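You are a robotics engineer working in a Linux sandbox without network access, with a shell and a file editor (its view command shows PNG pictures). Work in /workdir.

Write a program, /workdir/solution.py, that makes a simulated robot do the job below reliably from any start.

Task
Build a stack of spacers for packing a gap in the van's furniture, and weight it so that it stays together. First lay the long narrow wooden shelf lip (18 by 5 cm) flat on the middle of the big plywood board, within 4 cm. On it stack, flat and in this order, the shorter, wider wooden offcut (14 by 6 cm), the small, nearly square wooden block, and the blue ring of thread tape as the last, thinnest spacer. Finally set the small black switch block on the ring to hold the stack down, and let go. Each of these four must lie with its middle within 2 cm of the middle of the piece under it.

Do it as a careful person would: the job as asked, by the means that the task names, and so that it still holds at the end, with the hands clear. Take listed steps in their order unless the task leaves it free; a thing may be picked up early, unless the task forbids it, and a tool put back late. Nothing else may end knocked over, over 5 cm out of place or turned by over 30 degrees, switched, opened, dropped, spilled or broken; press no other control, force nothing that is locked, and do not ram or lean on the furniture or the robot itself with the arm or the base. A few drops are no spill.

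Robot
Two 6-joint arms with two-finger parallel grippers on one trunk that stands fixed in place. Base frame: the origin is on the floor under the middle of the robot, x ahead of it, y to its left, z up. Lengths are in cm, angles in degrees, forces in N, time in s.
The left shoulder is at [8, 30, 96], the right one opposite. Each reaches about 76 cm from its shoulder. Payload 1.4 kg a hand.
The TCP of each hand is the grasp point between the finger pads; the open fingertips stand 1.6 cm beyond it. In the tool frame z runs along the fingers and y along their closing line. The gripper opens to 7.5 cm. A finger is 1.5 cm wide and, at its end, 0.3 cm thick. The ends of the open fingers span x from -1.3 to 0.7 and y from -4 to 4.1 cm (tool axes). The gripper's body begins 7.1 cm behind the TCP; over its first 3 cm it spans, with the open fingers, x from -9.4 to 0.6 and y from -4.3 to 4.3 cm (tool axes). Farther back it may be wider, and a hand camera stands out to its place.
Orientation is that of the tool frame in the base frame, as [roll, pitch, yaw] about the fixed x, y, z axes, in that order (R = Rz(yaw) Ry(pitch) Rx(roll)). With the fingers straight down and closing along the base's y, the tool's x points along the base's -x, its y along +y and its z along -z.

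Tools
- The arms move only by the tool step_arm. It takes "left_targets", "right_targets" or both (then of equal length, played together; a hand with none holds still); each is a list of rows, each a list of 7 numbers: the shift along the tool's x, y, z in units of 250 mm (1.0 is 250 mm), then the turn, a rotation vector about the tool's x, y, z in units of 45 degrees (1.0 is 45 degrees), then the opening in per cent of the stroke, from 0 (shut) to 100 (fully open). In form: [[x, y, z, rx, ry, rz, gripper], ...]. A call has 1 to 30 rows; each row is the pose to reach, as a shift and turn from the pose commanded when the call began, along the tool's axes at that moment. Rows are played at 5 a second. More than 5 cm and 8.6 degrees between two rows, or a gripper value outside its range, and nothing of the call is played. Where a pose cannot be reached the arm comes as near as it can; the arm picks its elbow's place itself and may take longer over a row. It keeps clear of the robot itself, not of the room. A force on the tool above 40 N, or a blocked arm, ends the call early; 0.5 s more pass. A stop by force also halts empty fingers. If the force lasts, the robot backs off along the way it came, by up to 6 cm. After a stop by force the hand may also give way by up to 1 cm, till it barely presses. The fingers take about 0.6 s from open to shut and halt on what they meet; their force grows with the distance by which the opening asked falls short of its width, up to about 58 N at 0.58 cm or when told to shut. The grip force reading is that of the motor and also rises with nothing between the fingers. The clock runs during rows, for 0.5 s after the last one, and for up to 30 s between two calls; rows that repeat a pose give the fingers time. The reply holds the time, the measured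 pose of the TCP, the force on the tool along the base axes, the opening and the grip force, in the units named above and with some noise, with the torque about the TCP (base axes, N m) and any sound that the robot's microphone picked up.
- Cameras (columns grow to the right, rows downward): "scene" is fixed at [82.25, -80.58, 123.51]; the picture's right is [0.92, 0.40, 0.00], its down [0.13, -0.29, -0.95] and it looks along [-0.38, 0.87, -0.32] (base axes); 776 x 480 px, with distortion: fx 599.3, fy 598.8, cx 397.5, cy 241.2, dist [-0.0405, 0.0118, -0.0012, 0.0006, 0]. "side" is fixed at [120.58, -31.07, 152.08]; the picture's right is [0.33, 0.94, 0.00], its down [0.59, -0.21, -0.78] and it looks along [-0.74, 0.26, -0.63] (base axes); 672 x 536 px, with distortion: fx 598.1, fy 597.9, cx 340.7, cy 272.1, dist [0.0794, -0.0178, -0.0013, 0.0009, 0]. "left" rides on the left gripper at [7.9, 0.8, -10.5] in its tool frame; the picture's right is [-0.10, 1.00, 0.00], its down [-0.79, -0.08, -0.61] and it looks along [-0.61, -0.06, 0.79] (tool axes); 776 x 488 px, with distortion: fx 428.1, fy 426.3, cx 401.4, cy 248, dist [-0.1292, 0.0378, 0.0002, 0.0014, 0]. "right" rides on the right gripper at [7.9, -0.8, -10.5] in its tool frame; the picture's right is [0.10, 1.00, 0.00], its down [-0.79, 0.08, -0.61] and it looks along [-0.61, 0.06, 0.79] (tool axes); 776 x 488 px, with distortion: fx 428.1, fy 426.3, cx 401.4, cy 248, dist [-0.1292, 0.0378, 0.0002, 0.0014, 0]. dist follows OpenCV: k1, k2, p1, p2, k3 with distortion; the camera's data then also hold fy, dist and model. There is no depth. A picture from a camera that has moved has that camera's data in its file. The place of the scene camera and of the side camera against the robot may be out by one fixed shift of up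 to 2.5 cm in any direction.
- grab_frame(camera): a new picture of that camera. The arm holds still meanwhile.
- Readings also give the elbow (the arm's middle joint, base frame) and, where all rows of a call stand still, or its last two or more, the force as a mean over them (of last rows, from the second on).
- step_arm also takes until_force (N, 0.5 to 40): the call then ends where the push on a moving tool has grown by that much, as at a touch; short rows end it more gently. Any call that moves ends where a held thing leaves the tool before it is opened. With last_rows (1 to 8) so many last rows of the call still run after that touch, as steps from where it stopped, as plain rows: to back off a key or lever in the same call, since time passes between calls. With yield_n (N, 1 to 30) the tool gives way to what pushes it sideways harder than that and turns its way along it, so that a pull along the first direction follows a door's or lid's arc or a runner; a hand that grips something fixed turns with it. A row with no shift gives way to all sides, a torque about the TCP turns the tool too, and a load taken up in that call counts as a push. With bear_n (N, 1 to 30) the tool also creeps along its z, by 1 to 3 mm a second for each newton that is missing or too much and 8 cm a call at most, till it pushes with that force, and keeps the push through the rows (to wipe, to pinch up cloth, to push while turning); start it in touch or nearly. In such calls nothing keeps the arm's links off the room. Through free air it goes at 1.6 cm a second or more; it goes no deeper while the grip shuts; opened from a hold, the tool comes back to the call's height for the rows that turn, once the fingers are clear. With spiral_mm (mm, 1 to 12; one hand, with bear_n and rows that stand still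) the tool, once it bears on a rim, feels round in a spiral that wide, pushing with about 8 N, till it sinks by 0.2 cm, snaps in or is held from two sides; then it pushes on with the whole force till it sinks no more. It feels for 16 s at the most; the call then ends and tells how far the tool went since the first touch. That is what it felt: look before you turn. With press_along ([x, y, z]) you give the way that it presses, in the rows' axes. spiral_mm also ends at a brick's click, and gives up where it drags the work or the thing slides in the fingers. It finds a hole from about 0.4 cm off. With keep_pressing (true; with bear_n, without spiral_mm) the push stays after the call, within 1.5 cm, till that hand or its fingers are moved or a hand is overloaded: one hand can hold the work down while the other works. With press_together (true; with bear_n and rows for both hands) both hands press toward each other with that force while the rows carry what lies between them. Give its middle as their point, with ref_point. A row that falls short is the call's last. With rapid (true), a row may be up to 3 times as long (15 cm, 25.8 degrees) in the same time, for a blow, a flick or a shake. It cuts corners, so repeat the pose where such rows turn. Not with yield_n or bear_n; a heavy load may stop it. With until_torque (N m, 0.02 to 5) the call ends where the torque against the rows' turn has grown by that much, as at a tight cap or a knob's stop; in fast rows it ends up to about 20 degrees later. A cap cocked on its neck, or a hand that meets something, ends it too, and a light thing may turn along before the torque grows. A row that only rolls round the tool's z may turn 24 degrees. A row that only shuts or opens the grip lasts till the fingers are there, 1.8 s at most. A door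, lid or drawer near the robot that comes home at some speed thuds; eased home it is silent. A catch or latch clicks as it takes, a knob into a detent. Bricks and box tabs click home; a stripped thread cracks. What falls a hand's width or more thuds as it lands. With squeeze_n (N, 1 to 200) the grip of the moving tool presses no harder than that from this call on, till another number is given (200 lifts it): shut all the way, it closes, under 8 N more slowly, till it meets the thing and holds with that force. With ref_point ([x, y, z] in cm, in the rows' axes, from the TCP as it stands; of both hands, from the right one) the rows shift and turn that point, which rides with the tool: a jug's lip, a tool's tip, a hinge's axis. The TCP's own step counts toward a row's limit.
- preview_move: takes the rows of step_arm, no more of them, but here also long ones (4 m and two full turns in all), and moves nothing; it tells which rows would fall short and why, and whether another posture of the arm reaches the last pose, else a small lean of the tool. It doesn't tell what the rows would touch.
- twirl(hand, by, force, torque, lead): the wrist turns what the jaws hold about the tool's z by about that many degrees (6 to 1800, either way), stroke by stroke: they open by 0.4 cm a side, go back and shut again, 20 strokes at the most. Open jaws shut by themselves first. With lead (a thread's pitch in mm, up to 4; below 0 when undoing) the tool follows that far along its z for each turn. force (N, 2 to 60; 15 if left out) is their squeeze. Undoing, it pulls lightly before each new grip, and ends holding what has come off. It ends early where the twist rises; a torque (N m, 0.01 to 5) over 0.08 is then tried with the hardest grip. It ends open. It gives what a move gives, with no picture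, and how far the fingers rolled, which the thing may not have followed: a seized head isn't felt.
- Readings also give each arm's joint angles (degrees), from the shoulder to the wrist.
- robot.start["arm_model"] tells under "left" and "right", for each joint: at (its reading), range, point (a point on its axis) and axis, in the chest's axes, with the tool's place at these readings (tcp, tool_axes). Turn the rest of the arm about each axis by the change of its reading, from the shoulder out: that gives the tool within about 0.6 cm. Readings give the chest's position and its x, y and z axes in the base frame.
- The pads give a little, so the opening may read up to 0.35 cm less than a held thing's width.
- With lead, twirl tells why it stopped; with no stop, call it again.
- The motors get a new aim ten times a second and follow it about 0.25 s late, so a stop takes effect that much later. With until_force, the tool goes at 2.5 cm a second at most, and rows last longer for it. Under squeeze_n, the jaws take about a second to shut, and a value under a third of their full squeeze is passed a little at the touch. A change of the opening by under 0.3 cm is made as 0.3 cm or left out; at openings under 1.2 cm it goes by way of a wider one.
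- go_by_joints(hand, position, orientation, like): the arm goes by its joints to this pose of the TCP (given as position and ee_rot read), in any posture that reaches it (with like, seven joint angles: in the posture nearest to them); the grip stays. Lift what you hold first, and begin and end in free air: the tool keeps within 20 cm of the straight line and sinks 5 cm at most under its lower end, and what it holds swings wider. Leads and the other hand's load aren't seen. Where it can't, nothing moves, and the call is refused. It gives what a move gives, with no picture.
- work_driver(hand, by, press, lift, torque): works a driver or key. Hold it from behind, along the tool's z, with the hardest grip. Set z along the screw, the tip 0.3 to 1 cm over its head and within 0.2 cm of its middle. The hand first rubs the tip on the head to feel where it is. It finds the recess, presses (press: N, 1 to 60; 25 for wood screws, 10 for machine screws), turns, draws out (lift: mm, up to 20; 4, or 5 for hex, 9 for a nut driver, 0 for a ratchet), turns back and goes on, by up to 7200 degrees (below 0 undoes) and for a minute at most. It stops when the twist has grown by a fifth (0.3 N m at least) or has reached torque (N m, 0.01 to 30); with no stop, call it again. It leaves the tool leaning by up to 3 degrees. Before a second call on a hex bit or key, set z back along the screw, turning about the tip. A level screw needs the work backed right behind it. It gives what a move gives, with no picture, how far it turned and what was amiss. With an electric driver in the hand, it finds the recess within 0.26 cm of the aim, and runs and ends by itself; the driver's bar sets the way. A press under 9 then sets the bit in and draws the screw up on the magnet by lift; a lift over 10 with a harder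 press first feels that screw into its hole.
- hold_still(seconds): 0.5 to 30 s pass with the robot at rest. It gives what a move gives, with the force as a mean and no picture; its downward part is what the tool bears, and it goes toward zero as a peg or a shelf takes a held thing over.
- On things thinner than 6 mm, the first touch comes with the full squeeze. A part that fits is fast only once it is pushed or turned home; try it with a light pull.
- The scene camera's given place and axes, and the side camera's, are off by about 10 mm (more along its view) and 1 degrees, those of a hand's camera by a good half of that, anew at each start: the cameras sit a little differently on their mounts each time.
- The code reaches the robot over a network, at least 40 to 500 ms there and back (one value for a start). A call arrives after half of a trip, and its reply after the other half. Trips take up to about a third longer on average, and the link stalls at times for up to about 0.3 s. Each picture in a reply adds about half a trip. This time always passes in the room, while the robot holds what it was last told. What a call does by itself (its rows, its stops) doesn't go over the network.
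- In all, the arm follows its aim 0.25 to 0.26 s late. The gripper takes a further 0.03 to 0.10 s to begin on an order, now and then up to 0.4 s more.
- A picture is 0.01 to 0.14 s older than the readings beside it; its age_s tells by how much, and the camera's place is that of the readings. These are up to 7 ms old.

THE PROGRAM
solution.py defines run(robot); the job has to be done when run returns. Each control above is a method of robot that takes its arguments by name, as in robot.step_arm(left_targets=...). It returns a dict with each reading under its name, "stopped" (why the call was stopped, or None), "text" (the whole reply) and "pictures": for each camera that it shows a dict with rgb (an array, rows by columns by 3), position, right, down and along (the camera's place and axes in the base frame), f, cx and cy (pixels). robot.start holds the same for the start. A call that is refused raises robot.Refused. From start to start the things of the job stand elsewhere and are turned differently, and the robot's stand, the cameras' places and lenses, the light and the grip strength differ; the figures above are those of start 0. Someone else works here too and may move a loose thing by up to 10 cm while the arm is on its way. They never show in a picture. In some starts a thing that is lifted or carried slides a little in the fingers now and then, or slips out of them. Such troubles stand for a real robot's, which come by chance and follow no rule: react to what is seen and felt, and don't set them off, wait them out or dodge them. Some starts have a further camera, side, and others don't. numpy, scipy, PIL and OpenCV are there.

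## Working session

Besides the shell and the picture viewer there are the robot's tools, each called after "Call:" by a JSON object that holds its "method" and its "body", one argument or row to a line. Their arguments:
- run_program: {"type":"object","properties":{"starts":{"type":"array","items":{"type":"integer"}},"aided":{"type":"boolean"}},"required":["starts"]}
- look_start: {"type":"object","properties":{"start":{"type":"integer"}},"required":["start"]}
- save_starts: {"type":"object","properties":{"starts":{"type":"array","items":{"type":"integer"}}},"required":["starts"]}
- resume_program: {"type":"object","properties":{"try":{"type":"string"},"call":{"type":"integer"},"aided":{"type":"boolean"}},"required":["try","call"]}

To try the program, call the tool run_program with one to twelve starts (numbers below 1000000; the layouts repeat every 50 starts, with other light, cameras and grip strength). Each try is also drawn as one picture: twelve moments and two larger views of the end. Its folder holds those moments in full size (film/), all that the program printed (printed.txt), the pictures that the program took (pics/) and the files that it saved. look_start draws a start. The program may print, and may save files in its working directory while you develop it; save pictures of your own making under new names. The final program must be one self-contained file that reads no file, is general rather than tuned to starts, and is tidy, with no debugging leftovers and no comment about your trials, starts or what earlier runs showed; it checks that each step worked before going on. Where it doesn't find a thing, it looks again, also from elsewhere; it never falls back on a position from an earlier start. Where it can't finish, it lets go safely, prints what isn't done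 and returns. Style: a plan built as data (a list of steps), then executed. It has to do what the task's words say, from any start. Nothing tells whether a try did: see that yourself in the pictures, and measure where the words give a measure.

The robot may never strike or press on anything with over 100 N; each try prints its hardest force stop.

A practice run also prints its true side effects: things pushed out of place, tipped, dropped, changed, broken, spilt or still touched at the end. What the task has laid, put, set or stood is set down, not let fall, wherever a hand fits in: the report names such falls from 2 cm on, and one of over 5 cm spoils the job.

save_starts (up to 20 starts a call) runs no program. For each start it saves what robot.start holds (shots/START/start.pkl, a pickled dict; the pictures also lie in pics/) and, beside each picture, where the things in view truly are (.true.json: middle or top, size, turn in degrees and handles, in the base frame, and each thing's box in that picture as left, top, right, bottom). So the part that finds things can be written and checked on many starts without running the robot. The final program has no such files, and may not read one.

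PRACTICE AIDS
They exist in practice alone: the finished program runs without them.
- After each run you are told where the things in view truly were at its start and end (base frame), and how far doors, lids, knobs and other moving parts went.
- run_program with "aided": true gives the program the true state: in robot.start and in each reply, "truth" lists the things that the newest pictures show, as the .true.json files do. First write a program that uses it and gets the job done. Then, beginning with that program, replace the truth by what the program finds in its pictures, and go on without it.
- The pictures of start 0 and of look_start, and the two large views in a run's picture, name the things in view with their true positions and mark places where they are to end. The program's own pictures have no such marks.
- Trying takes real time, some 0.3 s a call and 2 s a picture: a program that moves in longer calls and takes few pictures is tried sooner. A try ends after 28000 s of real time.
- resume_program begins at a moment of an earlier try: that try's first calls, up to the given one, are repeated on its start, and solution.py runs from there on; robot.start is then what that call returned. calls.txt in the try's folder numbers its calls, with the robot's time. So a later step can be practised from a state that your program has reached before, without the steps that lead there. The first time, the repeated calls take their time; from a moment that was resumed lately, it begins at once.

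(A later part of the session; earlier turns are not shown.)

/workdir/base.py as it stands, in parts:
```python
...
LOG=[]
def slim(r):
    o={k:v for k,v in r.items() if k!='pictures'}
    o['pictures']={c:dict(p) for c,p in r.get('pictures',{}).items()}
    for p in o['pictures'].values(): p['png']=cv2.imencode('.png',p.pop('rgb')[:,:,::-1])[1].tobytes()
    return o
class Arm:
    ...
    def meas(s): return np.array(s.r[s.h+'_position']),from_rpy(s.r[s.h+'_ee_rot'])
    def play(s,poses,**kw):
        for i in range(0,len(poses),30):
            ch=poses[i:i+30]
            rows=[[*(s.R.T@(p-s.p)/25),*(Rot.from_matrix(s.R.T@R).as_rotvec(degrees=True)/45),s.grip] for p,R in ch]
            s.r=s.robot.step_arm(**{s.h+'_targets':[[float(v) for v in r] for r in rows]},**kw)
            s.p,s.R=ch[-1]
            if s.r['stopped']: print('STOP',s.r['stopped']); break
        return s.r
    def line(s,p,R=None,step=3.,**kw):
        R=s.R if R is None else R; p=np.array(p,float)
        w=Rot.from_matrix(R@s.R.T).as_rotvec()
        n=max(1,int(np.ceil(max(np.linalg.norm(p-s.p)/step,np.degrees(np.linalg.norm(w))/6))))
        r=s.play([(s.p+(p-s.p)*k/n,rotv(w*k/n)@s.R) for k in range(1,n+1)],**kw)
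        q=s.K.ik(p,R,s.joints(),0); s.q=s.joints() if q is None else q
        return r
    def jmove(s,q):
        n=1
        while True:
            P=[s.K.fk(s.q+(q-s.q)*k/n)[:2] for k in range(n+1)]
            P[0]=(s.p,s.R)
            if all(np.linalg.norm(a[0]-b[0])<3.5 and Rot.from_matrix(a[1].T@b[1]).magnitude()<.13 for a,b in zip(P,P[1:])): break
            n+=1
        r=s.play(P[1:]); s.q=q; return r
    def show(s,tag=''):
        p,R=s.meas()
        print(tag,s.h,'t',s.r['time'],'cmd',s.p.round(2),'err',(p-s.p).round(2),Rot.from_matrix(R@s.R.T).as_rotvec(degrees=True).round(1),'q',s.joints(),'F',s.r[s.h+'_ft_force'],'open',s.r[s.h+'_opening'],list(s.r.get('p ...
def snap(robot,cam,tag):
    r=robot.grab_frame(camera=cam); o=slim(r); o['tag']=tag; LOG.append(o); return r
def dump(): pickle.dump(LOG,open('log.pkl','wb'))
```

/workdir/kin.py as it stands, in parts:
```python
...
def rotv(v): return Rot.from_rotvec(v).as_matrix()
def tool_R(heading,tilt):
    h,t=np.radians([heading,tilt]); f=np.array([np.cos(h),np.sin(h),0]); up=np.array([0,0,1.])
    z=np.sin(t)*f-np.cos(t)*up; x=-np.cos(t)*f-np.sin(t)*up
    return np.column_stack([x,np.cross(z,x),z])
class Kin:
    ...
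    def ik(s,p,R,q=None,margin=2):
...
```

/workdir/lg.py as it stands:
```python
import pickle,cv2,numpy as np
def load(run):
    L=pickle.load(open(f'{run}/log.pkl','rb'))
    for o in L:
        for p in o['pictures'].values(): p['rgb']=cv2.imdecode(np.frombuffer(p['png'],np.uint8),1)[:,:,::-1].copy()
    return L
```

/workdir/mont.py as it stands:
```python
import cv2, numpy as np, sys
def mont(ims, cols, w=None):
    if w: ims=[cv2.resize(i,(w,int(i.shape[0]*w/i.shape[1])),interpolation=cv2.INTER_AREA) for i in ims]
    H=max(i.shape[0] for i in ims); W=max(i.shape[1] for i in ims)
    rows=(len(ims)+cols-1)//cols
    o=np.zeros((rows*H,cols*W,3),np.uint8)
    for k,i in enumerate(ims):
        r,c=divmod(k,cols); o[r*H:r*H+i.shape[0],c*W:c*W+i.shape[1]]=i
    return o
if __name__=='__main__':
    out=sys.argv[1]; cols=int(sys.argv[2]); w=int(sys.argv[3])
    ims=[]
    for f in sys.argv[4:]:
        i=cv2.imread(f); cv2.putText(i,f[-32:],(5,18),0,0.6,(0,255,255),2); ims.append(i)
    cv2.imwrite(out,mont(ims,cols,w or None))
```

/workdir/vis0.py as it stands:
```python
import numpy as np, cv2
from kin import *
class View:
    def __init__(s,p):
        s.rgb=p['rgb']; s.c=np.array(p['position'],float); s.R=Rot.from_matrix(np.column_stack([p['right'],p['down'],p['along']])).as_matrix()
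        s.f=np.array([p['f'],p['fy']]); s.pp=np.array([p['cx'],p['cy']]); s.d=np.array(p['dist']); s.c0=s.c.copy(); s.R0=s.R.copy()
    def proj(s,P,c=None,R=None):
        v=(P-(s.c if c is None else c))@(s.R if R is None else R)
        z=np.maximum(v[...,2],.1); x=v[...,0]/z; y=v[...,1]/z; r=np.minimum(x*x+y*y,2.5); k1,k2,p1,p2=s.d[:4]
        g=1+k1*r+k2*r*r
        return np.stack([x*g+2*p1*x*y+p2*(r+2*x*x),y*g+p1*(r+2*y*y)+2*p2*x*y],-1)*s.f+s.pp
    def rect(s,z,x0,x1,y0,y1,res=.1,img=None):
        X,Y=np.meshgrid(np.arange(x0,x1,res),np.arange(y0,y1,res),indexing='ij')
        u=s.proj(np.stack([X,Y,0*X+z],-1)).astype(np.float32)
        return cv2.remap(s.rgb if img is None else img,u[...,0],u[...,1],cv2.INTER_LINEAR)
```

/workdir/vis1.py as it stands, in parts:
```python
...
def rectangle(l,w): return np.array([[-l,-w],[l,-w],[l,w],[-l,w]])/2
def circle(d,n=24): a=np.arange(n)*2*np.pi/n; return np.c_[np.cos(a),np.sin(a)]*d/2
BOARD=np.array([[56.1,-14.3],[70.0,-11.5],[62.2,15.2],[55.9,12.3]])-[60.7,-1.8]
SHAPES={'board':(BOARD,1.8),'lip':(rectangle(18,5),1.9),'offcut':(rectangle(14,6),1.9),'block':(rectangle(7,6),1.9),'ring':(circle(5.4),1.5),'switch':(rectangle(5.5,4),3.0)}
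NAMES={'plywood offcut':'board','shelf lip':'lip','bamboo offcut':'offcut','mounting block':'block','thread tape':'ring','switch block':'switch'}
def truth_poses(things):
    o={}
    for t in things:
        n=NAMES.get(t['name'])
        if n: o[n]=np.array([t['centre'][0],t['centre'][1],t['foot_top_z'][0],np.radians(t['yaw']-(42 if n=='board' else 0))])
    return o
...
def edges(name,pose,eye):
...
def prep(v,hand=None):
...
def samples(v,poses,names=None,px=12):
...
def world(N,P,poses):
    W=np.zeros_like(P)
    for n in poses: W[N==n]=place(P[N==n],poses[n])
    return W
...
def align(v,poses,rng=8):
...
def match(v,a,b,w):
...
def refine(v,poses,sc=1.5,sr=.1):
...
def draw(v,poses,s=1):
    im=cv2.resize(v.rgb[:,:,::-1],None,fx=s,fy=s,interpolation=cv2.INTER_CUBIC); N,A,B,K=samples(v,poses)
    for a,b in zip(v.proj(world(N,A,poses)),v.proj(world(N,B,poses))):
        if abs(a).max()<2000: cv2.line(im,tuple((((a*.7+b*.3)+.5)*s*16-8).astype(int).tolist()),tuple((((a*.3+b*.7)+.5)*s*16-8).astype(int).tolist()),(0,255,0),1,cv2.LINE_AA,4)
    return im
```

View /workdir/v/a.png

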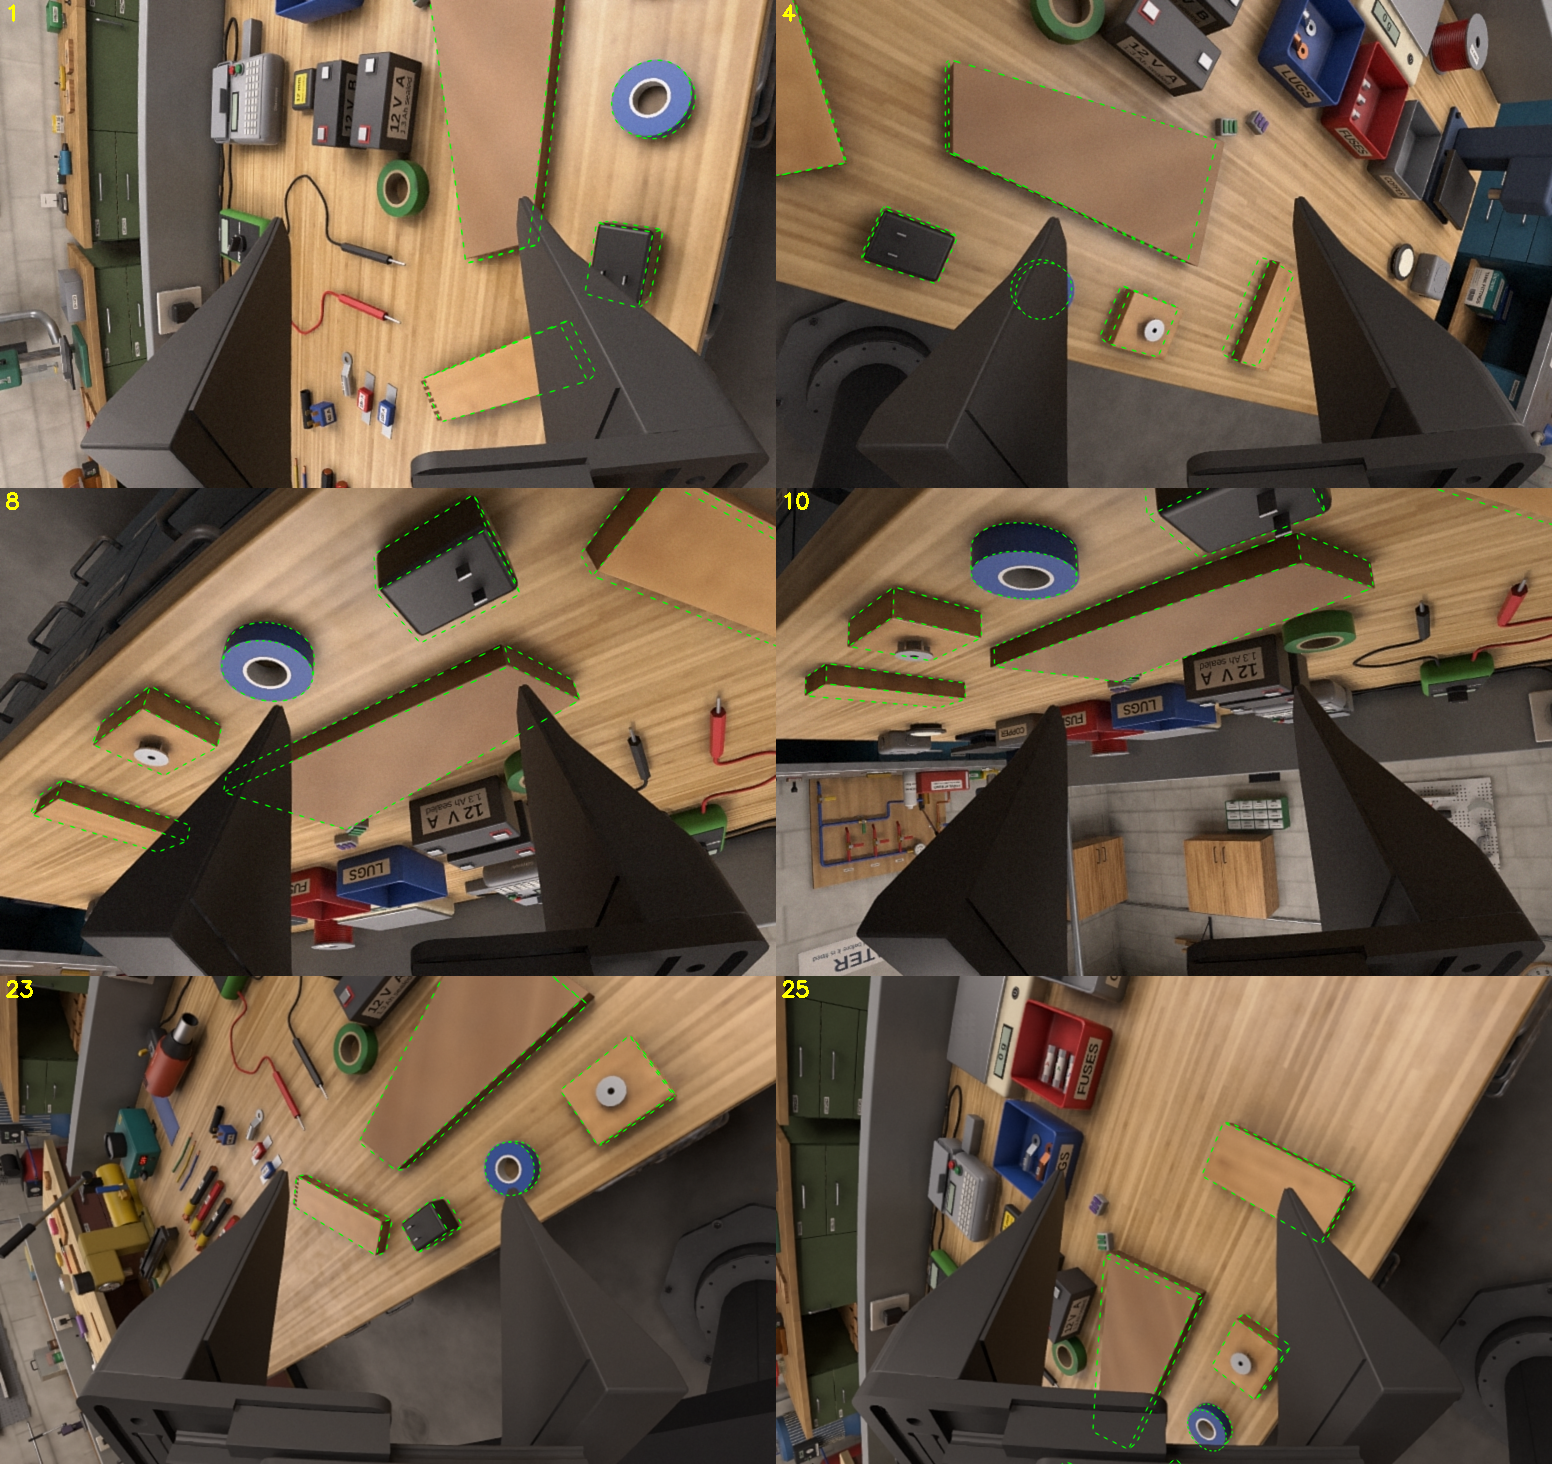

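```bash
cd /workdir; cat > cal2.py <<'E'
import sys,json,glob,pickle
import vis1
from vis1 import *
from lg import load
from mont import mont
np.set_printoptions(precision=2,suppress=True,linewidth=200)
L=load('runs/003_start1'); poses=truth_poses(L[0]['truth'] if isinstance(L[0]['truth'],list) else L[0]['truth']['things'])
# shape parameters
def setshape(s):
    SHAPES['board']=(s[:8].reshape(4,2),s[8]); SHAPES['switch']=(rectangle(s[9],s[10]),s[11]); SHAPES['ring']=(circle(s[12]),s[13])
    SHAPES['lip']=(rectangle(s[14],s[15]),s[16]); SHAPES['offcut']=(rectangle(s[17],s[18]),s[19]); SHAPES['block']=(rectangle(s[20],s[21]),s[22])
s=np.r_[(np.array([[56.0,-14.9],[70.0,-12],[62.3,15.2],[56,12.1]])-[60.7,-1.8]).ravel(),1.8,5.4,3.9,2.9,5.4,1.5,18,5,1.9,14,6,1.9,7,6,1.9]; s0=s.copy(); setshape(s)
V=[]
for o in L:
    if o['tag'] in('look','pose'):
        for h,p in o['pictures'].items():
            v=View(p); prep(v,h); align(v,poses,5); refine(v,poses); v.O=None; V.append((v,poses))
for k in range(16):
    d=pickle.load(open(f'shots/{k}/start.pkl','rb')); T=[]
    for f in glob.glob(f'shots/{k}/pics/*.true.json'): T+=json.load(open(f))['things']
    P=truth_poses(T); v=View(d['pictures']['side']); prep(v); align(v,P,4); refine(v,P,3); v.O=None; V.append((v,P))
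for it,w in enumerate((6,5,4,4,3,3,2,2)):
    Hs=np.eye(len(s))*1; gs=(s-s0)*1; tot=[]
    for v,P in V:
        q=refine(v,P,3) if it in (2,4) else None
        setshape(s); N,A,B,K=samples(v,P); Mloc=(A+B)/2
        tgt,n,wt,bad=match(v,v.proj(world(N,A,P)),v.proj(world(N,B,P)),w)
        E0={m:np.array(edges(m,P[m],v.c)) for m in P}
        ea=np.array([E0[m][k] for m,k in zip(N,K)]); t=np.linalg.norm(Mloc-ea[:,0],axis=1)/np.linalg.norm(ea[:,1]-ea[:,0],axis=1)
        def f(x,ss=None):
            Ml=Mloc
            if ss is not None:
                setshape(ss); E={m:np.array(edges(m,P[m],v.c)) for m in P}; setshape(s)
                if any(len(E[m])!=len(E0[m]) for m in P): return f(x)
                e=np.array([E[m][k] for m,k in zip(N,K)]); Ml=e[:,0]+(e[:,1]-e[:,0])*t[:,None]
            return ((v.proj(world(N,Ml,P),v.c+x[:3],rotv(x[3:])@v.R)-tgt)*n).sum(1)
        z=np.zeros(6); r=f(z); J=np.array([(f(e*1e-4)-r)/1e-4 for e in np.eye(6)]).T; S=np.array([(f(z,s+e*1e-5)-r)/1e-5 for e in np.eye(len(s))]).T
        W=wt/(1+(r/(.3*w))**2); Hc=np.linalg.inv(J.T@(J*W[:,None])+np.diag([.3]*3+[100]*3)); C=S.T@(J*W[:,None])
        Hs+=S.T@(S*W[:,None])-C@Hc@C.T; gs+=S.T@(W*r)-C@Hc@J.T@(W*r); v.lin=(Hc,J.T@(W*r),C); tot.append((wt*(abs(r)<1)).sum()/(~bad).sum())
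    ds=-np.linalg.solve(Hs,gs); s=s+ds; setshape(s)
    for v,P in V:
        Hc,g,C=v.lin; x=-Hc@(g+C.T@ds); v.c=v.c+x[:3]; v.R=rotv(x[3:])@v.R
    print(round(np.mean(tot),3),s)
b=s[:8].reshape(4,2); print(b+[60.7,-1.8]); m=cv2.moments(b.astype(np.float32)); print('centroid',m['m10']/m['m00'],m['m01']/m['m00'])
a=np.radians(42); u=b@np.array([[np.cos(a),-np.sin(a)],[np.sin(a),np.cos(a)]]); print(u.min(0),u.max(0))
cv2.imwrite('v/a.png',mont([draw(*V[k],2)[:500] for k in (6,7,18)],1))
E
time python3 cal2.py
```

```text
0.669 [ -4.64 -13.17   9.28 -10.07   1.59  16.79  -4.86  13.83   1.71   5.3    3.85   2.82   5.39   1.45  17.91   4.99   1.81  13.97   5.97   1.82   6.96   5.96   1.83]
0.737 [ -4.63 -13.18   9.26 -10.05   1.58  16.72  -4.9   13.79   1.69   5.26   3.83   2.81   5.39   1.43  17.9    4.97   1.8   13.96   5.96   1.81   6.96   5.95   1.82]
0.756 [ -4.63 -13.18   9.25 -10.04   1.57  16.67  -4.92  13.76   1.68   5.24   3.82   2.79   5.38   1.43  17.91   4.98   1.8   13.95   5.96   1.81   6.97   5.95   1.82]
0.761 [ -4.63 -13.18   9.25 -10.04   1.56  16.65  -4.93  13.75   1.68   5.24   3.82   2.79   5.38   1.43  17.92   4.98   1.79  13.95   5.96   1.81   6.97   5.95   1.82]
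0.762 [ -4.63 -13.18   9.24 -10.03   1.56  16.65  -4.93  13.75   1.68   5.24   3.82   2.78   5.38   1.43  17.93   4.98   1.8   13.95   5.96   1.81   6.97   5.95   1.81]
0.763 [ -4.63 -13.18   9.24 -10.03   1.56  16.65  -4.93  13.75   1.68   5.23   3.82   2.78   5.38   1.43  17.93   4.98   1.8   13.95   5.96   1.81   6.97   5.95   1.81]
0.765 [ -4.63 -13.18   9.24 -10.04   1.56  16.65  -4.93  13.75   1.68   5.23   3.83   2.78   5.38   1.43  17.94   4.98   1.8   13.95   5.96   1.81   6.97   5.95   1.81]
0.763 [ -4.63 -13.18   9.24 -10.04   1.55  16.65  -4.94  13.75   1.68   5.23   3.83   2.78   5.38   1.43  17.94   4.98   1.8   13.96   5.96   1.81   6.98   5.95   1.81]
[[ 56.07 -14.98]
 [ 69.94 -11.84]
 [ 62.25  14.85]
 [ 55.76  11.95]]
centroid 0.5987801991510461 0.25479174181776315
[-12.26 -13.64] [12.3  13.52]
real	0m44.468s
user	0m45.040s
sys	0m1.120s
```

View /workdir/v/a.png

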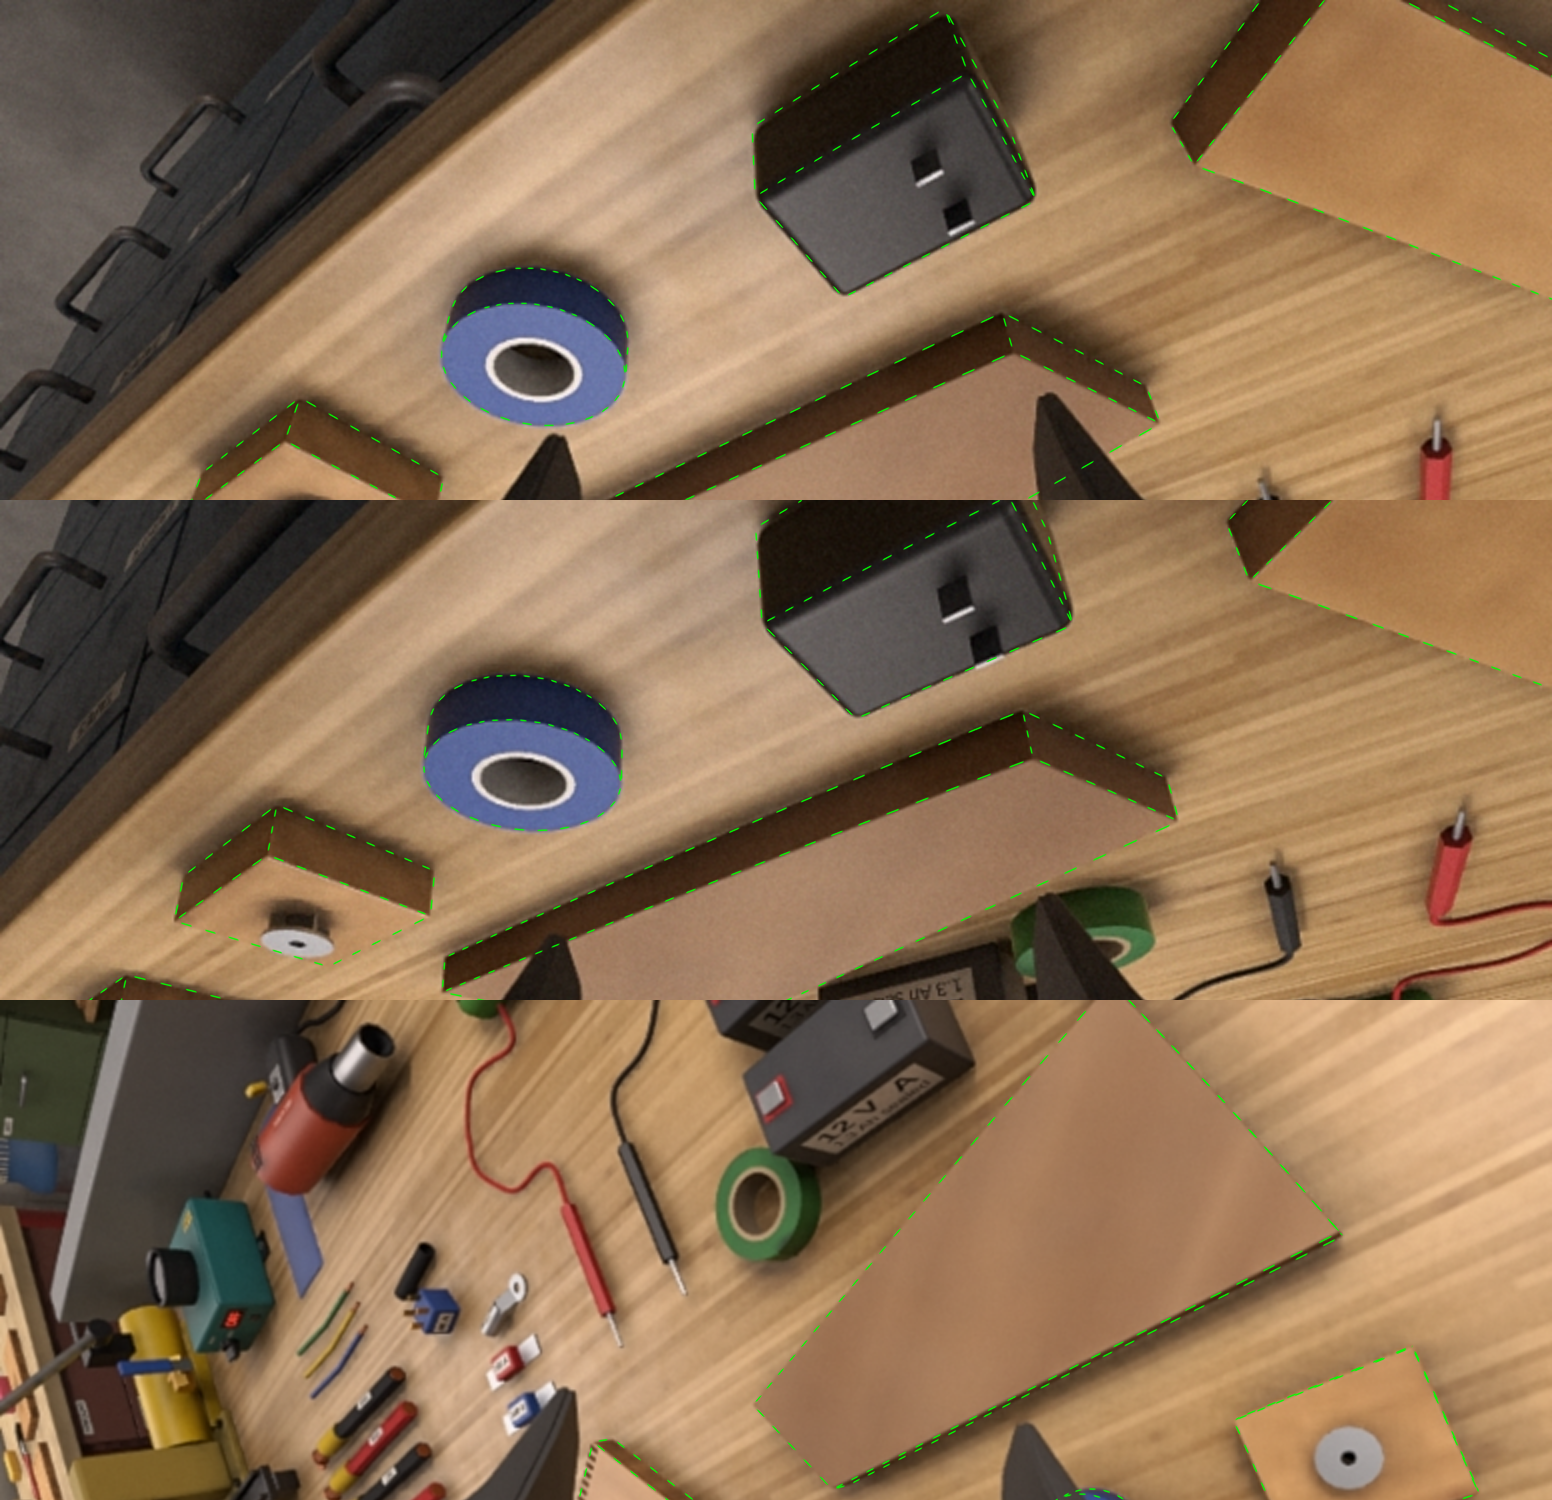

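```bash
cd /workdir; cat >> base.py <<'E'
np.set_printoptions(precision=2,suppress=True,linewidth=220)
def truth(robot,name,cam='scene',keep=False):
    r=snap(robot,cam,'t') if keep else robot.grab_frame(camera=cam)
    T=r['truth'] if isinstance(r['truth'],list) else r['truth']['things']
    for t in T:
        if t['name']==name: return t
def grip(a,v,**kw):
    a.grip=v; a.play([(a.p,a.R)]*2,**kw)
E
cat > exp2.py <<'E'
def run(robot):
    a=Arm(robot,'right')
    a.line(a.p+[0,0,8]); a.line([32,-30,104],tool_R(0,28))
    R=tool_R(35,35)
    def ring(keep=False):
        t=truth(robot,'thread tape','side',keep); print('   ring',t['centre'],t['tilt'],t['foot_top_z']); return np.array(t['centre'])
    nut=np.array(truth(robot,'mounting block','side')['centre'])
    c=ring()
    a.line([c[0],c[1],98],R); a.line([c[0],c[1],93.5]); a.show('above')
    for k in range(10):
        a.line(a.p-[0,0,.35]); a.show('down')
        if k>3 and a.meas()[0][2]-a.p[2]>.75: break
    zt=a.meas()[0][2]
    a.line([c[0],c[1],zt-.2]); a.show('lifted')
    grip(a,0,squeeze_n=15); a.show('closed'); print(a.r['right_grip_force']); c=ring(True); snap(robot,'right','held')
    z0=a.p[2]
    for off in ([0,0],[.2,0],[0,.4],[-.7,0],[0,-1.1]):
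        a.line([a.p[0],a.p[1],z0+5]); c=ring()
        tg=np.array([nut[0]+off[0],nut[1]+off[1],94.2])
        a.line(a.p+[tg[0]-c[0],tg[1]-c[1],0])
        for k in range(5):
            c=ring(); e=tg-c
            if k and abs(e[:2]).max()<.06: break
            a.line(a.p+e); a.show('servo')
        for k in range(5):
            a.line(a.p-[0,0,.25]); a.show('down'); c=ring()
        grip(a,100); print('released',off); c=ring(True); snap(robot,'scene','rel'); snap(robot,'right','rel')
        print(truth(robot,'first pronged nut','side'))
        a.line(a.p+[0,0,.3]+np.r_[(c-tg)[:2],0]); grip(a,0); a.show('regrip')
    a.line(a.p+[0,0,3])
    dump()
E
cat kin.py base.py exp2.py > solution.py
```

```text
(no output)
```

Call:
{"method": "run_program", "body": {
  "starts": [27],
  "aided": true
}}

```text
start 27: the program ran to its end; ended at 126 s after 166 calls; force stops 3, the hardest at 52 N; side effects: none; picture: runs/004_start27/film.png
truly, at the start (base frame, cm): shelf lip middle [47.7, 27.6, 90.9], turned 31.0 degrees; plywood offcut middle [55.7, -1.8, 90.9], turned 42.0 degrees; bamboo offcut middle [48.1, -32.8, 90.9], turned 180.0 degrees; mounting block middle [43.0, -12.0, 90.9], turned 90.0 degrees; thread tape middle [43.0, 0.0, 90.8], turned 90.0 degrees; switch block middle [43.0, 12.0, 91.5], turned 90.0 degrees; first pronged nut middle [43.0, -12.0, 92.5], slid to 0.0 (shut 0.0, open 0.8); strip fuse middle [67.0, 37.0, 90.6], turned -93.0 degrees; relays drawer middle [58.5, -9.3, 74.8], slid to 0.0 (shut 0.0, open 36.8); wire connector middle [67.0, -12.0, 90.8], turned -60.0 degrees; strip fuse middle [71.0, 37.0, 90.6], turned -93.0 degrees; pliers drawer middle [58.8, -57.8, 76.5], slid to 0.0 (shut 0.0, open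 36.8); wire connector middle [70.0, -16.0, 90.8], turned -100.0 degrees; insulating tape middle [67.0, 9.0, 90.9], turned -90.0 degrees; test probe middle [71.5, 24.5, 90.5], turned 180.0 degrees; main bench second door middle [41.9, 39.2, 48.4], turned to 0.0 degrees (shut 0.0, open 105.0)
truly, at the end (base frame, cm): shelf lip middle [47.7, 27.6, 90.9], turned 31.0 degrees; plywood offcut middle [55.7, -1.8, 90.9], turned 42.0 degrees; bamboo offcut middle [48.1, -32.8, 90.9], turned 180.0 degrees; mounting block middle [43.0, -12.0, 90.9], turned 90.0 degrees; thread tape middle [44.3, 0.0, 90.8], turned 95.0 degrees; switch block middle [43.0, 12.0, 91.5], turned 90.0 degrees; pliers drawer middle [58.8, -57.8, 76.5], slid to 0.0 (shut 0.0, open 36.8); tapes drawer middle [58.6, -57.8, 61.5], slid to 0.0 (shut 0.0, open 36.8); junction box middle [69.0, -71.0, 92.0], turned -84.0 degrees; strip fuse middle [67.0, 37.0, 90.6], turned -93.0 degrees; strip fuse middle [71.0, 37.0, 90.6], turned -93.0 degrees; insulating tape middle [67.0, 9.0, 90.9], turned -90.0 degrees; test probe middle [71.5, 24.5, 90.5], turned 180.0 degrees; main bench second door middle [41.9, 39.2, 48.4], turned to 0.0 degrees (shut 0.0, open 105.0); test probe middle [71.5, 17.5, 90.5], turned -180.0 degrees; first pronged nut middle [43.0, -12.0, 92.5], slid to 0.0 (shut 0.0, open 0.8)
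truly, parts that move: first pronged nut slides from 0 (shut) to 8 (open) mm: 0 at the start, 0 to 0 on the way, 0 at the end; relays drawer slides from 0 (shut) to 368 (open) mm: 0 at the start, 0 to 0 on the way, 0 at the end; pliers drawer slides from 0 (shut) to 368 (open) mm: 0 at the start, 0 to 0 on the way, 0 at the end; main bench second door turns from 0 (shut) to 105 (open) degrees: 0 at the start, 0 to 0 on the way, 0 at the end; tapes drawer slides from 0 (shut) to 368 (open) mm: 0 at the start, 0 to 0 on the way, 0 at the end
pose is now the measured one
   ring [44.3, 0.0, 90.8] 0 [90.0, 91.5]
   ring [44.3, 0.0, 90.8] 0 [90.0, 91.5]
servo right t 108.2 cmd [  11.9  -264.2   102.53] err [ 18.97 185.27 -16.72] [-6.8 -6.9 -9.1] q [-70.2  75.3  14.4  85.6  51.8 -97.5] F [1.5, 0.3, -0.6] open 0.0 []
   ring [44.3, 0.0, 90.8] 0 [90.0, 91.5]
servo right t 109.1 cmd [  10.6  -277.3   105.93] err [ 19.99 198.67 -20.77] [-5.6 -6.3 -9.1] q [-70.4  75.6  15.1  86.   51.8 -97.6] F [1.7, -1.6, -2.6] open 0.0 []
   ring [44.3, 0.0, 90.8] 0 [90.0, 91.5]
servo right t 109.9 cmd [   9.3  -290.4   109.33] err [ 21.21 211.77 -24.23] [-5.5 -6.2 -9.1] q [-70.5  75.6  15.3  85.9  51.8 -97.7] F [1.3, 0.6, -0.8] open 0.0 []
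   ring [44.3, 0.0, 90.8] 0 [90.0, 91.5]
servo right t 110.8 cmd [   8.   -303.5   112.73] err [ 22.36 224.84 -27.7 ] [-5.4 -6.3 -9.2] q [-70.7  76.1  14.3  86.5  51.7 -97.9] F [1.2, -0.7, -2.7] open 0.0 []
   ring [44.3, 0.0, 90.8] 0 [90.0, 91.5]
servo right t 111.8 cmd [   6.7  -316.6   116.13] err [ 23.61 237.91 -31.17] [-5.4 -6.3 -9.4] q [-70.7  76.5  13.8  86.8  51.7 -97.8] F [0.6, -0.1, 0.2] open 0.0 []
down right t 112.5 cmd [   6.7  -316.6   115.88] err [ 23.55 237.97 -31.05] [-5.2 -6.1 -9.2] q [-70.7  76.2  14.6  86.5  51.7 -98. ] F [0.4, 0.3, -0.2] open 0.0 []
   ring [44.3, 0.0, 90.8] 0 [90.0, 91.5]
down right t 113.4 cmd [   6.7  -316.6   115.63] err [ 23.66 237.7  -30.37] [-6.1 -6.5 -9.2] q [-70.7  74.5  17.1  84.7  51.7 -98. ] F [1.5, -0.5, -0.3] open 0.0 []
   ring [44.3, 0.0, 90.8] 0 [90.0, 91.5]
down right t 114.2 cmd [   6.7  -316.6   115.38] err [ 23.55 238.14 -31.13] [-4.7 -5.9 -9.3] q [-70.7  73.9  20.6  83.3  51.7 -97.9] F [2.0, -4.7, -1.1] open 0.0 []
   ring [44.3, 0.0, 90.8] 0 [90.0, 91.5]
down right t 115.1 cmd [   6.7  -316.6   115.13] err [ 23.47 238.4  -31.46] [-4.  -5.6 -9.3] q [-70.7  73.7  22.4  82.6  51.7 -97.9] F [-0.4, 3.5, -0.7] open 0.0 []
   ring [44.3, 0.0, 90.8] 0 [90.0, 91.5]
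down right t 116.2 cmd [   6.7  -316.6   114.88] err [ 23.46 238.46 -31.58] [-3.8 -5.5 -9.3] q [-70.7  73.4  23.7  81.7  51.7 -97.9] F [-0.3, 2.9, -0.6] open 0.0 []
   ring [44.3, 0.0, 90.8] 0 [90.0, 91.5]
released [0, -1.1]
   ring [44.3, 0.0, 90.8] 0 [90.0, 91.5]
{'name': 'first pronged nut', 'centre': [43.0, -12.0, 92.5], 'moves': 'slides', 'axis': [0.0, 0.0, -1.0], 'now': 0.0, 'shut_open': [0.0, 0.8]}
regrip right t 125.5 cmd [   8.   -303.5   115.18] err [ 25.4  237.53 -31.28] [-5.1 -6.4 -9.7] q [-61.1  36.7  91.1  41.6  52.6 -85.2] F [-1.5, 0.8, 1.1] open 0.0 []
```

```bash
cd /workdir; head -32 runs/004_start27/printed.txt | cut -c1-230; grep STOP runs/004_start27/printed.txt | cut -c1-400; python3 - <<'E'
from lg import *
from mont import mont
L=load('runs/004_start27')
ims=[p['rgb'][:,:,::-1].copy() for o in L[:2] for p in o['pictures'].values()]
cv2.imwrite('v/a.png',mont(ims,2))
E
```

```text
   ring [43.0, 0.0, 90.8] 0 [90.0, 91.5]
above right t 6.6 cmd [43.   0.  93.5] err [ 0.28 -0.16  0.96] [ 0.8 -0.9 -0.6] q [39.3 22.8 89.9 31.2 92.8  4. ] F [3.6, 3.9, 4.0] open 7.51 []
down right t 7.4 cmd [43.    0.   93.15] err [0.37 0.13 1.24] [ 1.3 -1.3 -0.4] q [39.4 22.8 90.2 30.3 92.6  4. ] F [2.0, 0.3, 5.0] open 7.51 []
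down right t 8.2 cmd [43.   0.  92.8] err [0.48 0.29 1.62] [ 1.6 -1.7 -0.3] q [39.5 22.8 90.4 29.5 92.6  4.1] F [1.2, 1.0, 5.5] open 7.51 []
down right t 8.9 cmd [43.    0.   92.45] err [0.6  0.45 1.91] [ 2.1 -2.1 -0.3] q [39.5 22.9 90.7 28.6 92.4  4.1] F [-0.1, 0.3, 6.2] open 7.51 []
down right t 9.7 cmd [43.   0.  92.1] err [0.71 0.57 2.25] [ 2.5 -2.4 -0.2] q [39.5 22.9 91.  27.8 92.3  4.1] F [1.5, 1.5, 6.7] open 7.51 []
down right t 10.4 cmd [43.    0.   91.75] err [0.85 0.72 2.58] [ 2.9 -2.7 -0.1] q [39.5 22.9 91.2 27.  92.2  4.1] F [1.7, 0.3, 7.2] open 7.51 []
lifted right t 11.2 cmd [43.    0.   94.13] err [-0.05 -0.03  0.28] [ 0.8 -0.3 -0.2] q [39.5 22.8 89.8 31.9 92.3  4.1] F [-1.7, -1.6, -1.0] open 7.51 []
closed right t 16.6 cmd [43.    0.   94.13] err [ 0.07 -0.05  0.36] [ 0.3 -0.5 -0.2] q [39.5 23.  89.2 32.3 92.8  3.9] F [0.1, 0.1, 1.3] open 0.0 []
0.2
   ring [44.3, 0.0, 90.8] 0 [90.0, 91.5]
   ring [44.3, 0.0, 90.8] 0 [90.0, 91.5]
   ring [44.3, 0.0, 90.8] 0 [90.0, 91.5]
servo right t 21.2 cmd [ 40.4  -24.   102.53] err [-0.06  0.12 -0.65] [-0.3  0.7 -0.5] q [  5.4  -2.5 101.5  50.2  73.9 -24.6] F [0.7, 1.1, -2.4] open 0.0 []
   ring [44.3, 0.0, 90.8] 0 [90.0, 91.5]
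servo right t 22.8 cmd [ 39.1  -36.   105.93] err [-0.25 -0.01 -0.11] [-0.3 -0.1 -0.3] q [-18.4   0.4  88.7  68.   62.9 -47.6] F [-4.1, 3.0, -3.6] open 0.0 []
   ring [44.3, 0.0, 90.8] 0 [90.0, 91.5]
servo right t 24.5 cmd [ 37.8  -48.   109.33] err [ 0.4   1.22 -0.51] [-1.3 -1.2 -0.2] q [-36.2  14.6  64.4  86.4  57.5 -67.2] F [-0.4, 0.2, -0.9] open 0.0 []
   ring [44.3, 0.0, 90.8] 0 [90.0, 91.5]
servo right t 25.3 cmd [ 36.5  -60.   112.73] err [ 1.69 12.97 -3.96] [-1.5 -1.3 -0.4] q [-36.6  14.9  64.2  86.4  57.5 -67.6] F [1.6, 0.8, -0.1] open 0.0 []
   ring [44.3, 0.0, 90.8] 0 [90.0, 91.5]
servo right t 26.2 cmd [ 35.2  -72.   116.13] err [ 2.99 24.4  -7.3 ] [-1.9 -1.7 -0.5] q [-37.3  15.3  63.6  86.4  57.5 -68.3] F [1.7, 1.0, -1.0] open 0.0 []
down right t 26.9 cmd [ 35.2  -72.   115.88] err [ 3.   24.4  -7.07] [-1.9 -1.7 -0.5] q [-37.3  15.3  63.6  86.4  57.5 -68.2] F [1.1, 0.7, 0.5] open 0.0 []
   ring [44.3, 0.0, 90.8] 0 [90.0, 91.5]
down right t 27.9 cmd [ 35.2  -72.   115.63] err [ 2.81 24.64 -7.38] [-0.9 -0.9 -0.5] q [-37.3  15.3  64.9  86.4  57.2 -68.2] F [4.7, -3.7, 3.2] open 0.0 []
   ring [44.3, 0.0, 90.8] 0 [90.0, 91.5]
down right t 28.8 cmd [ 35.2  -72.   115.38] err [ 2.69 24.72 -7.6 ] [-0.5 -0.2 -0.5] q [-37.3  15.3  65.9  86.2  57.2 -68.2] F [1.8, -1.4, 2.5] open 0.0 []
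   ring [44.3, 0.0, 90.8] 0 [90.0, 91.5]
down right t 29.6 cmd [ 35.2  -72.   115.13] err [ 2.71 24.71 -7.83] [-0.2  0.1 -0.5] q [-37.3  15.2  67.2  85.3  57.2 -68.2] F [0.5, 1.2, -1.1] open 0.0 []
   ring [44.3, 0.0, 90.8] 0 [90.0, 91.5]
down right t 30.5 cmd [ 35.2  -72.   114.88] err [ 2.7  24.73 -7.68] [-0.3 -0.1 -0.4] q [-37.3  14.9  67.8  84.8  57.2 -68.2] F [3.6, -1.9, 2.2] open 0.0 []
   ring [44.3, 0.0, 90.8] 0 [90.0, 91.5]
STOP stopped in row 6 (right hand): the force on the tool passed its limit at 52 N (the readings are from after the stop); the commanded pose is now the measured one
STOP stopped in row 5 (right hand): the force on the tool passed its limit at 40 N (the readings are from after the stop); the commanded pose is now the measured one
STOP stopped in row 3 (right hand): the force on the tool passed its limit at 40 N (the readings are from after the stop); the commanded pose is now the measured one
```

View /workdir/v/a.png

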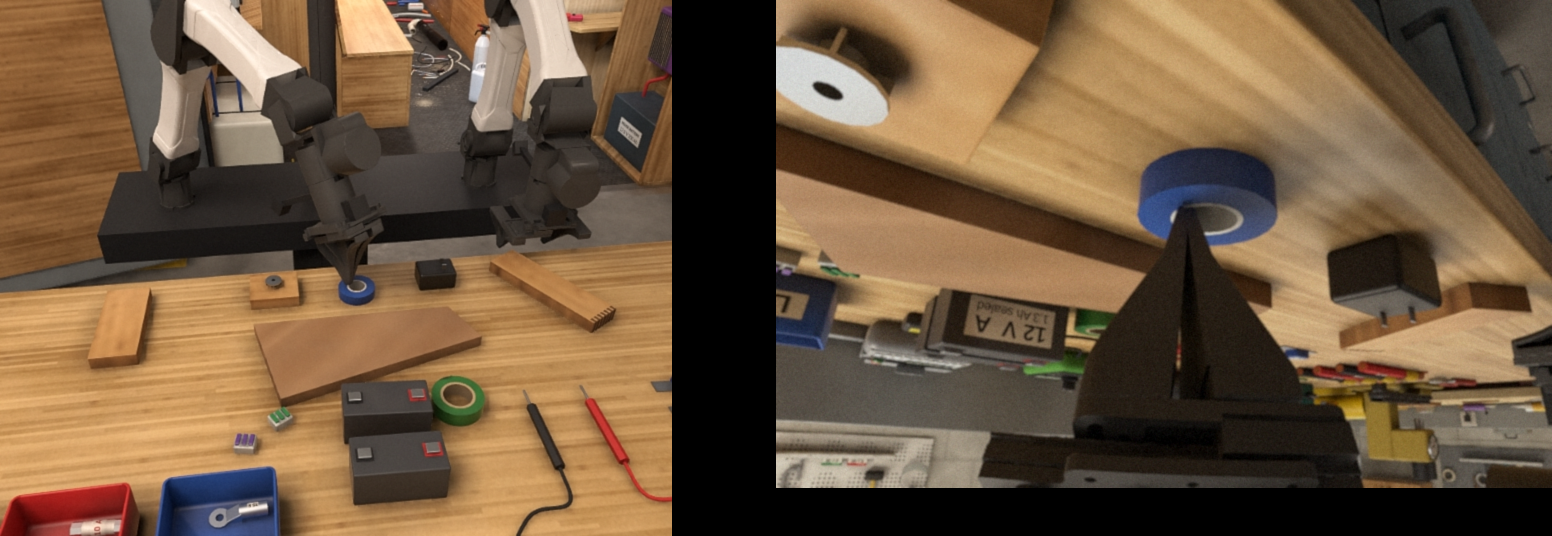

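```bash
cd /workdir; python3 - <<'E'
import re
s=open('vis1.py').read()
s=s.replace("BOARD=np.array([[56.1,-14.3],[70.0,-11.5],[62.2,15.2],[55.9,12.3]])-[60.7,-1.8]","BOARD=np.array([[-4.65,-13.2],[9.27,-10.05],[1.56,16.7],[-4.95,13.78]])")
s=s.replace("(BOARD,1.8)","(BOARD,1.75)").replace("(rectangle(5.5,4),3.0)","(rectangle(5.35,3.9),2.9)")
open('vis1.py','w').write(s)
E
cat > cal3.py <<'E'
import sys
from vis1 import *
from lg import load
from mont import mont
np.set_printoptions(precision=2,suppress=True,linewidth=200)
def camtool(h):
    sg=1 if h=='left' else -1
    return Rot.from_matrix(np.array([[-.1*sg,1,0],[-.79,-.08*sg,-.61],[-.61,-.06*sg,.79]]).T).as_matrix(),np.array([7.9,.8*sg,-10.5])
def report(v,h):
    Rtc,ct=camtool(h); Rt0=v.R0@Rtc.T; Rt=v.R@Rtc.T; dp=(v.c-Rt@ct)-(v.c0-Rt0@ct); w=Rot.from_matrix(Rt@Rt0.T).as_rotvec(degrees=True)
    return f"tcp {(v.c0-Rt0@ct).round(1)} dTCP {dp} tool {dp@Rt0} rot {w.round(1)} tool {(w@Rt0).round(1)}"
def things(o): return o['truth'] if isinstance(o['truth'],list) else o['truth']['things']
if __name__=='__main__':
    L=load('runs/004_start27'); P=truth_poses(things(L[0])); v=View(L[1]['pictures']['right']); prep(v); print(align(v,P,9),refine(v,P),report(v,'right'))
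    cv2.imwrite('v/a.png',draw(v,P))
E
python3 cal3.py
```

```text
0.2939789750544389 (np.float64(0.3466454209485072), np.int64(338), array([0.03, 0.02, 0.03])) tcp [43.   0.1 94.6] dTCP [ 0.13 -0.59 -1.12] tool [ 0.84 -0.56  0.78] rot [-2.6  4.5 -0.8] tool [0.1 5.1 0.9]
```

View /workdir/v/a.png

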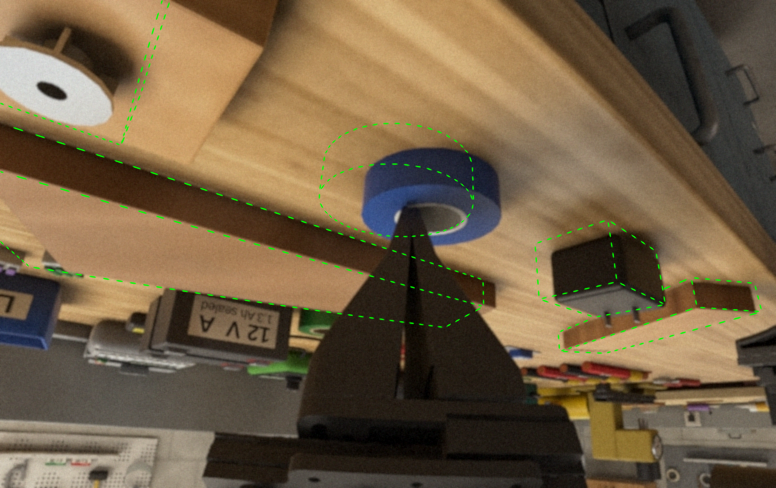

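```bash
cd /workdir; cat > exp3.py <<'E'
def shot(robot,a,tag,cam=None):
    r=snap(robot,cam or a.h,tag); LOG[-1].update({k:v for k,v in a.r.items() if k.startswith(a.h)}); LOG[-1]['qcmd']=a.q.copy()
def run(robot):
    o=slim(robot.start); o['tag']='start'; LOG.append(o)
    A={h:Arm(robot,h) for h in ('left','right')}
    for h,a in A.items():
        sg=1 if h=='left' else -1
        a.line(a.p+[0,0,8]); a.jmove(a.K.ik(np.array([30,36*sg,106]),tool_R(12*sg,30))); a.home=a.q.copy()
    for h,a in A.items():
        sg=1 if h=='left' else -1
        for q in ([-2,12,58,68,103,-104],[16,12,58,68,103,-104],[34,20,45,72,100,-108],[46,12,58,68,112,-100]):
            a.jmove(np.array(q,float)); shot(robot,a,'top')
        for p,hd,t in (([33,14,107],-35,27),([36,24,107],-12,27),([36,35,107],10,27)):
            a.jmove(a.K.ik(np.array(p)*[1,sg,1.],tool_R(hd*sg,t))); shot(robot,a,'low')
        for p,hd,t in (([45,30,99],0,45),([48,24,99],-60,42),([46,22,99],40,42),([44,9,100],-30,45),([44,9,100],-30,58),([53,3,101],-30,55),([45,14,100],-85,35)):
            q=a.K.ik(np.array(p)*[1,sg,1.],tool_R(hd*sg,t),a.q)
            if q is None: continue
            a.line(a.p+[0,0,1]);a.line(np.array(p)*[1,sg,1.],tool_R(hd*sg,t)); shot(robot,a,'work')
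        a.line(a.p+[-3,0,3]); a.jmove(a.home)
    if abs(robot.start['left_position'][0]-39.73)<.01:
        a=A['left']; b=A['right']
        b.jmove(b.K.ik(np.array([36,-14,106.]),tool_R(75,55)))
        for hd,t in ((0,45),(-60,45),(-90,80)):
            a.line([40,16,108],tool_R(hd,t)); shot(robot,a,'hand','right')
    dump()
E
cat kin.py base.py exp3.py > solution.py
```

```text
(no output)
```

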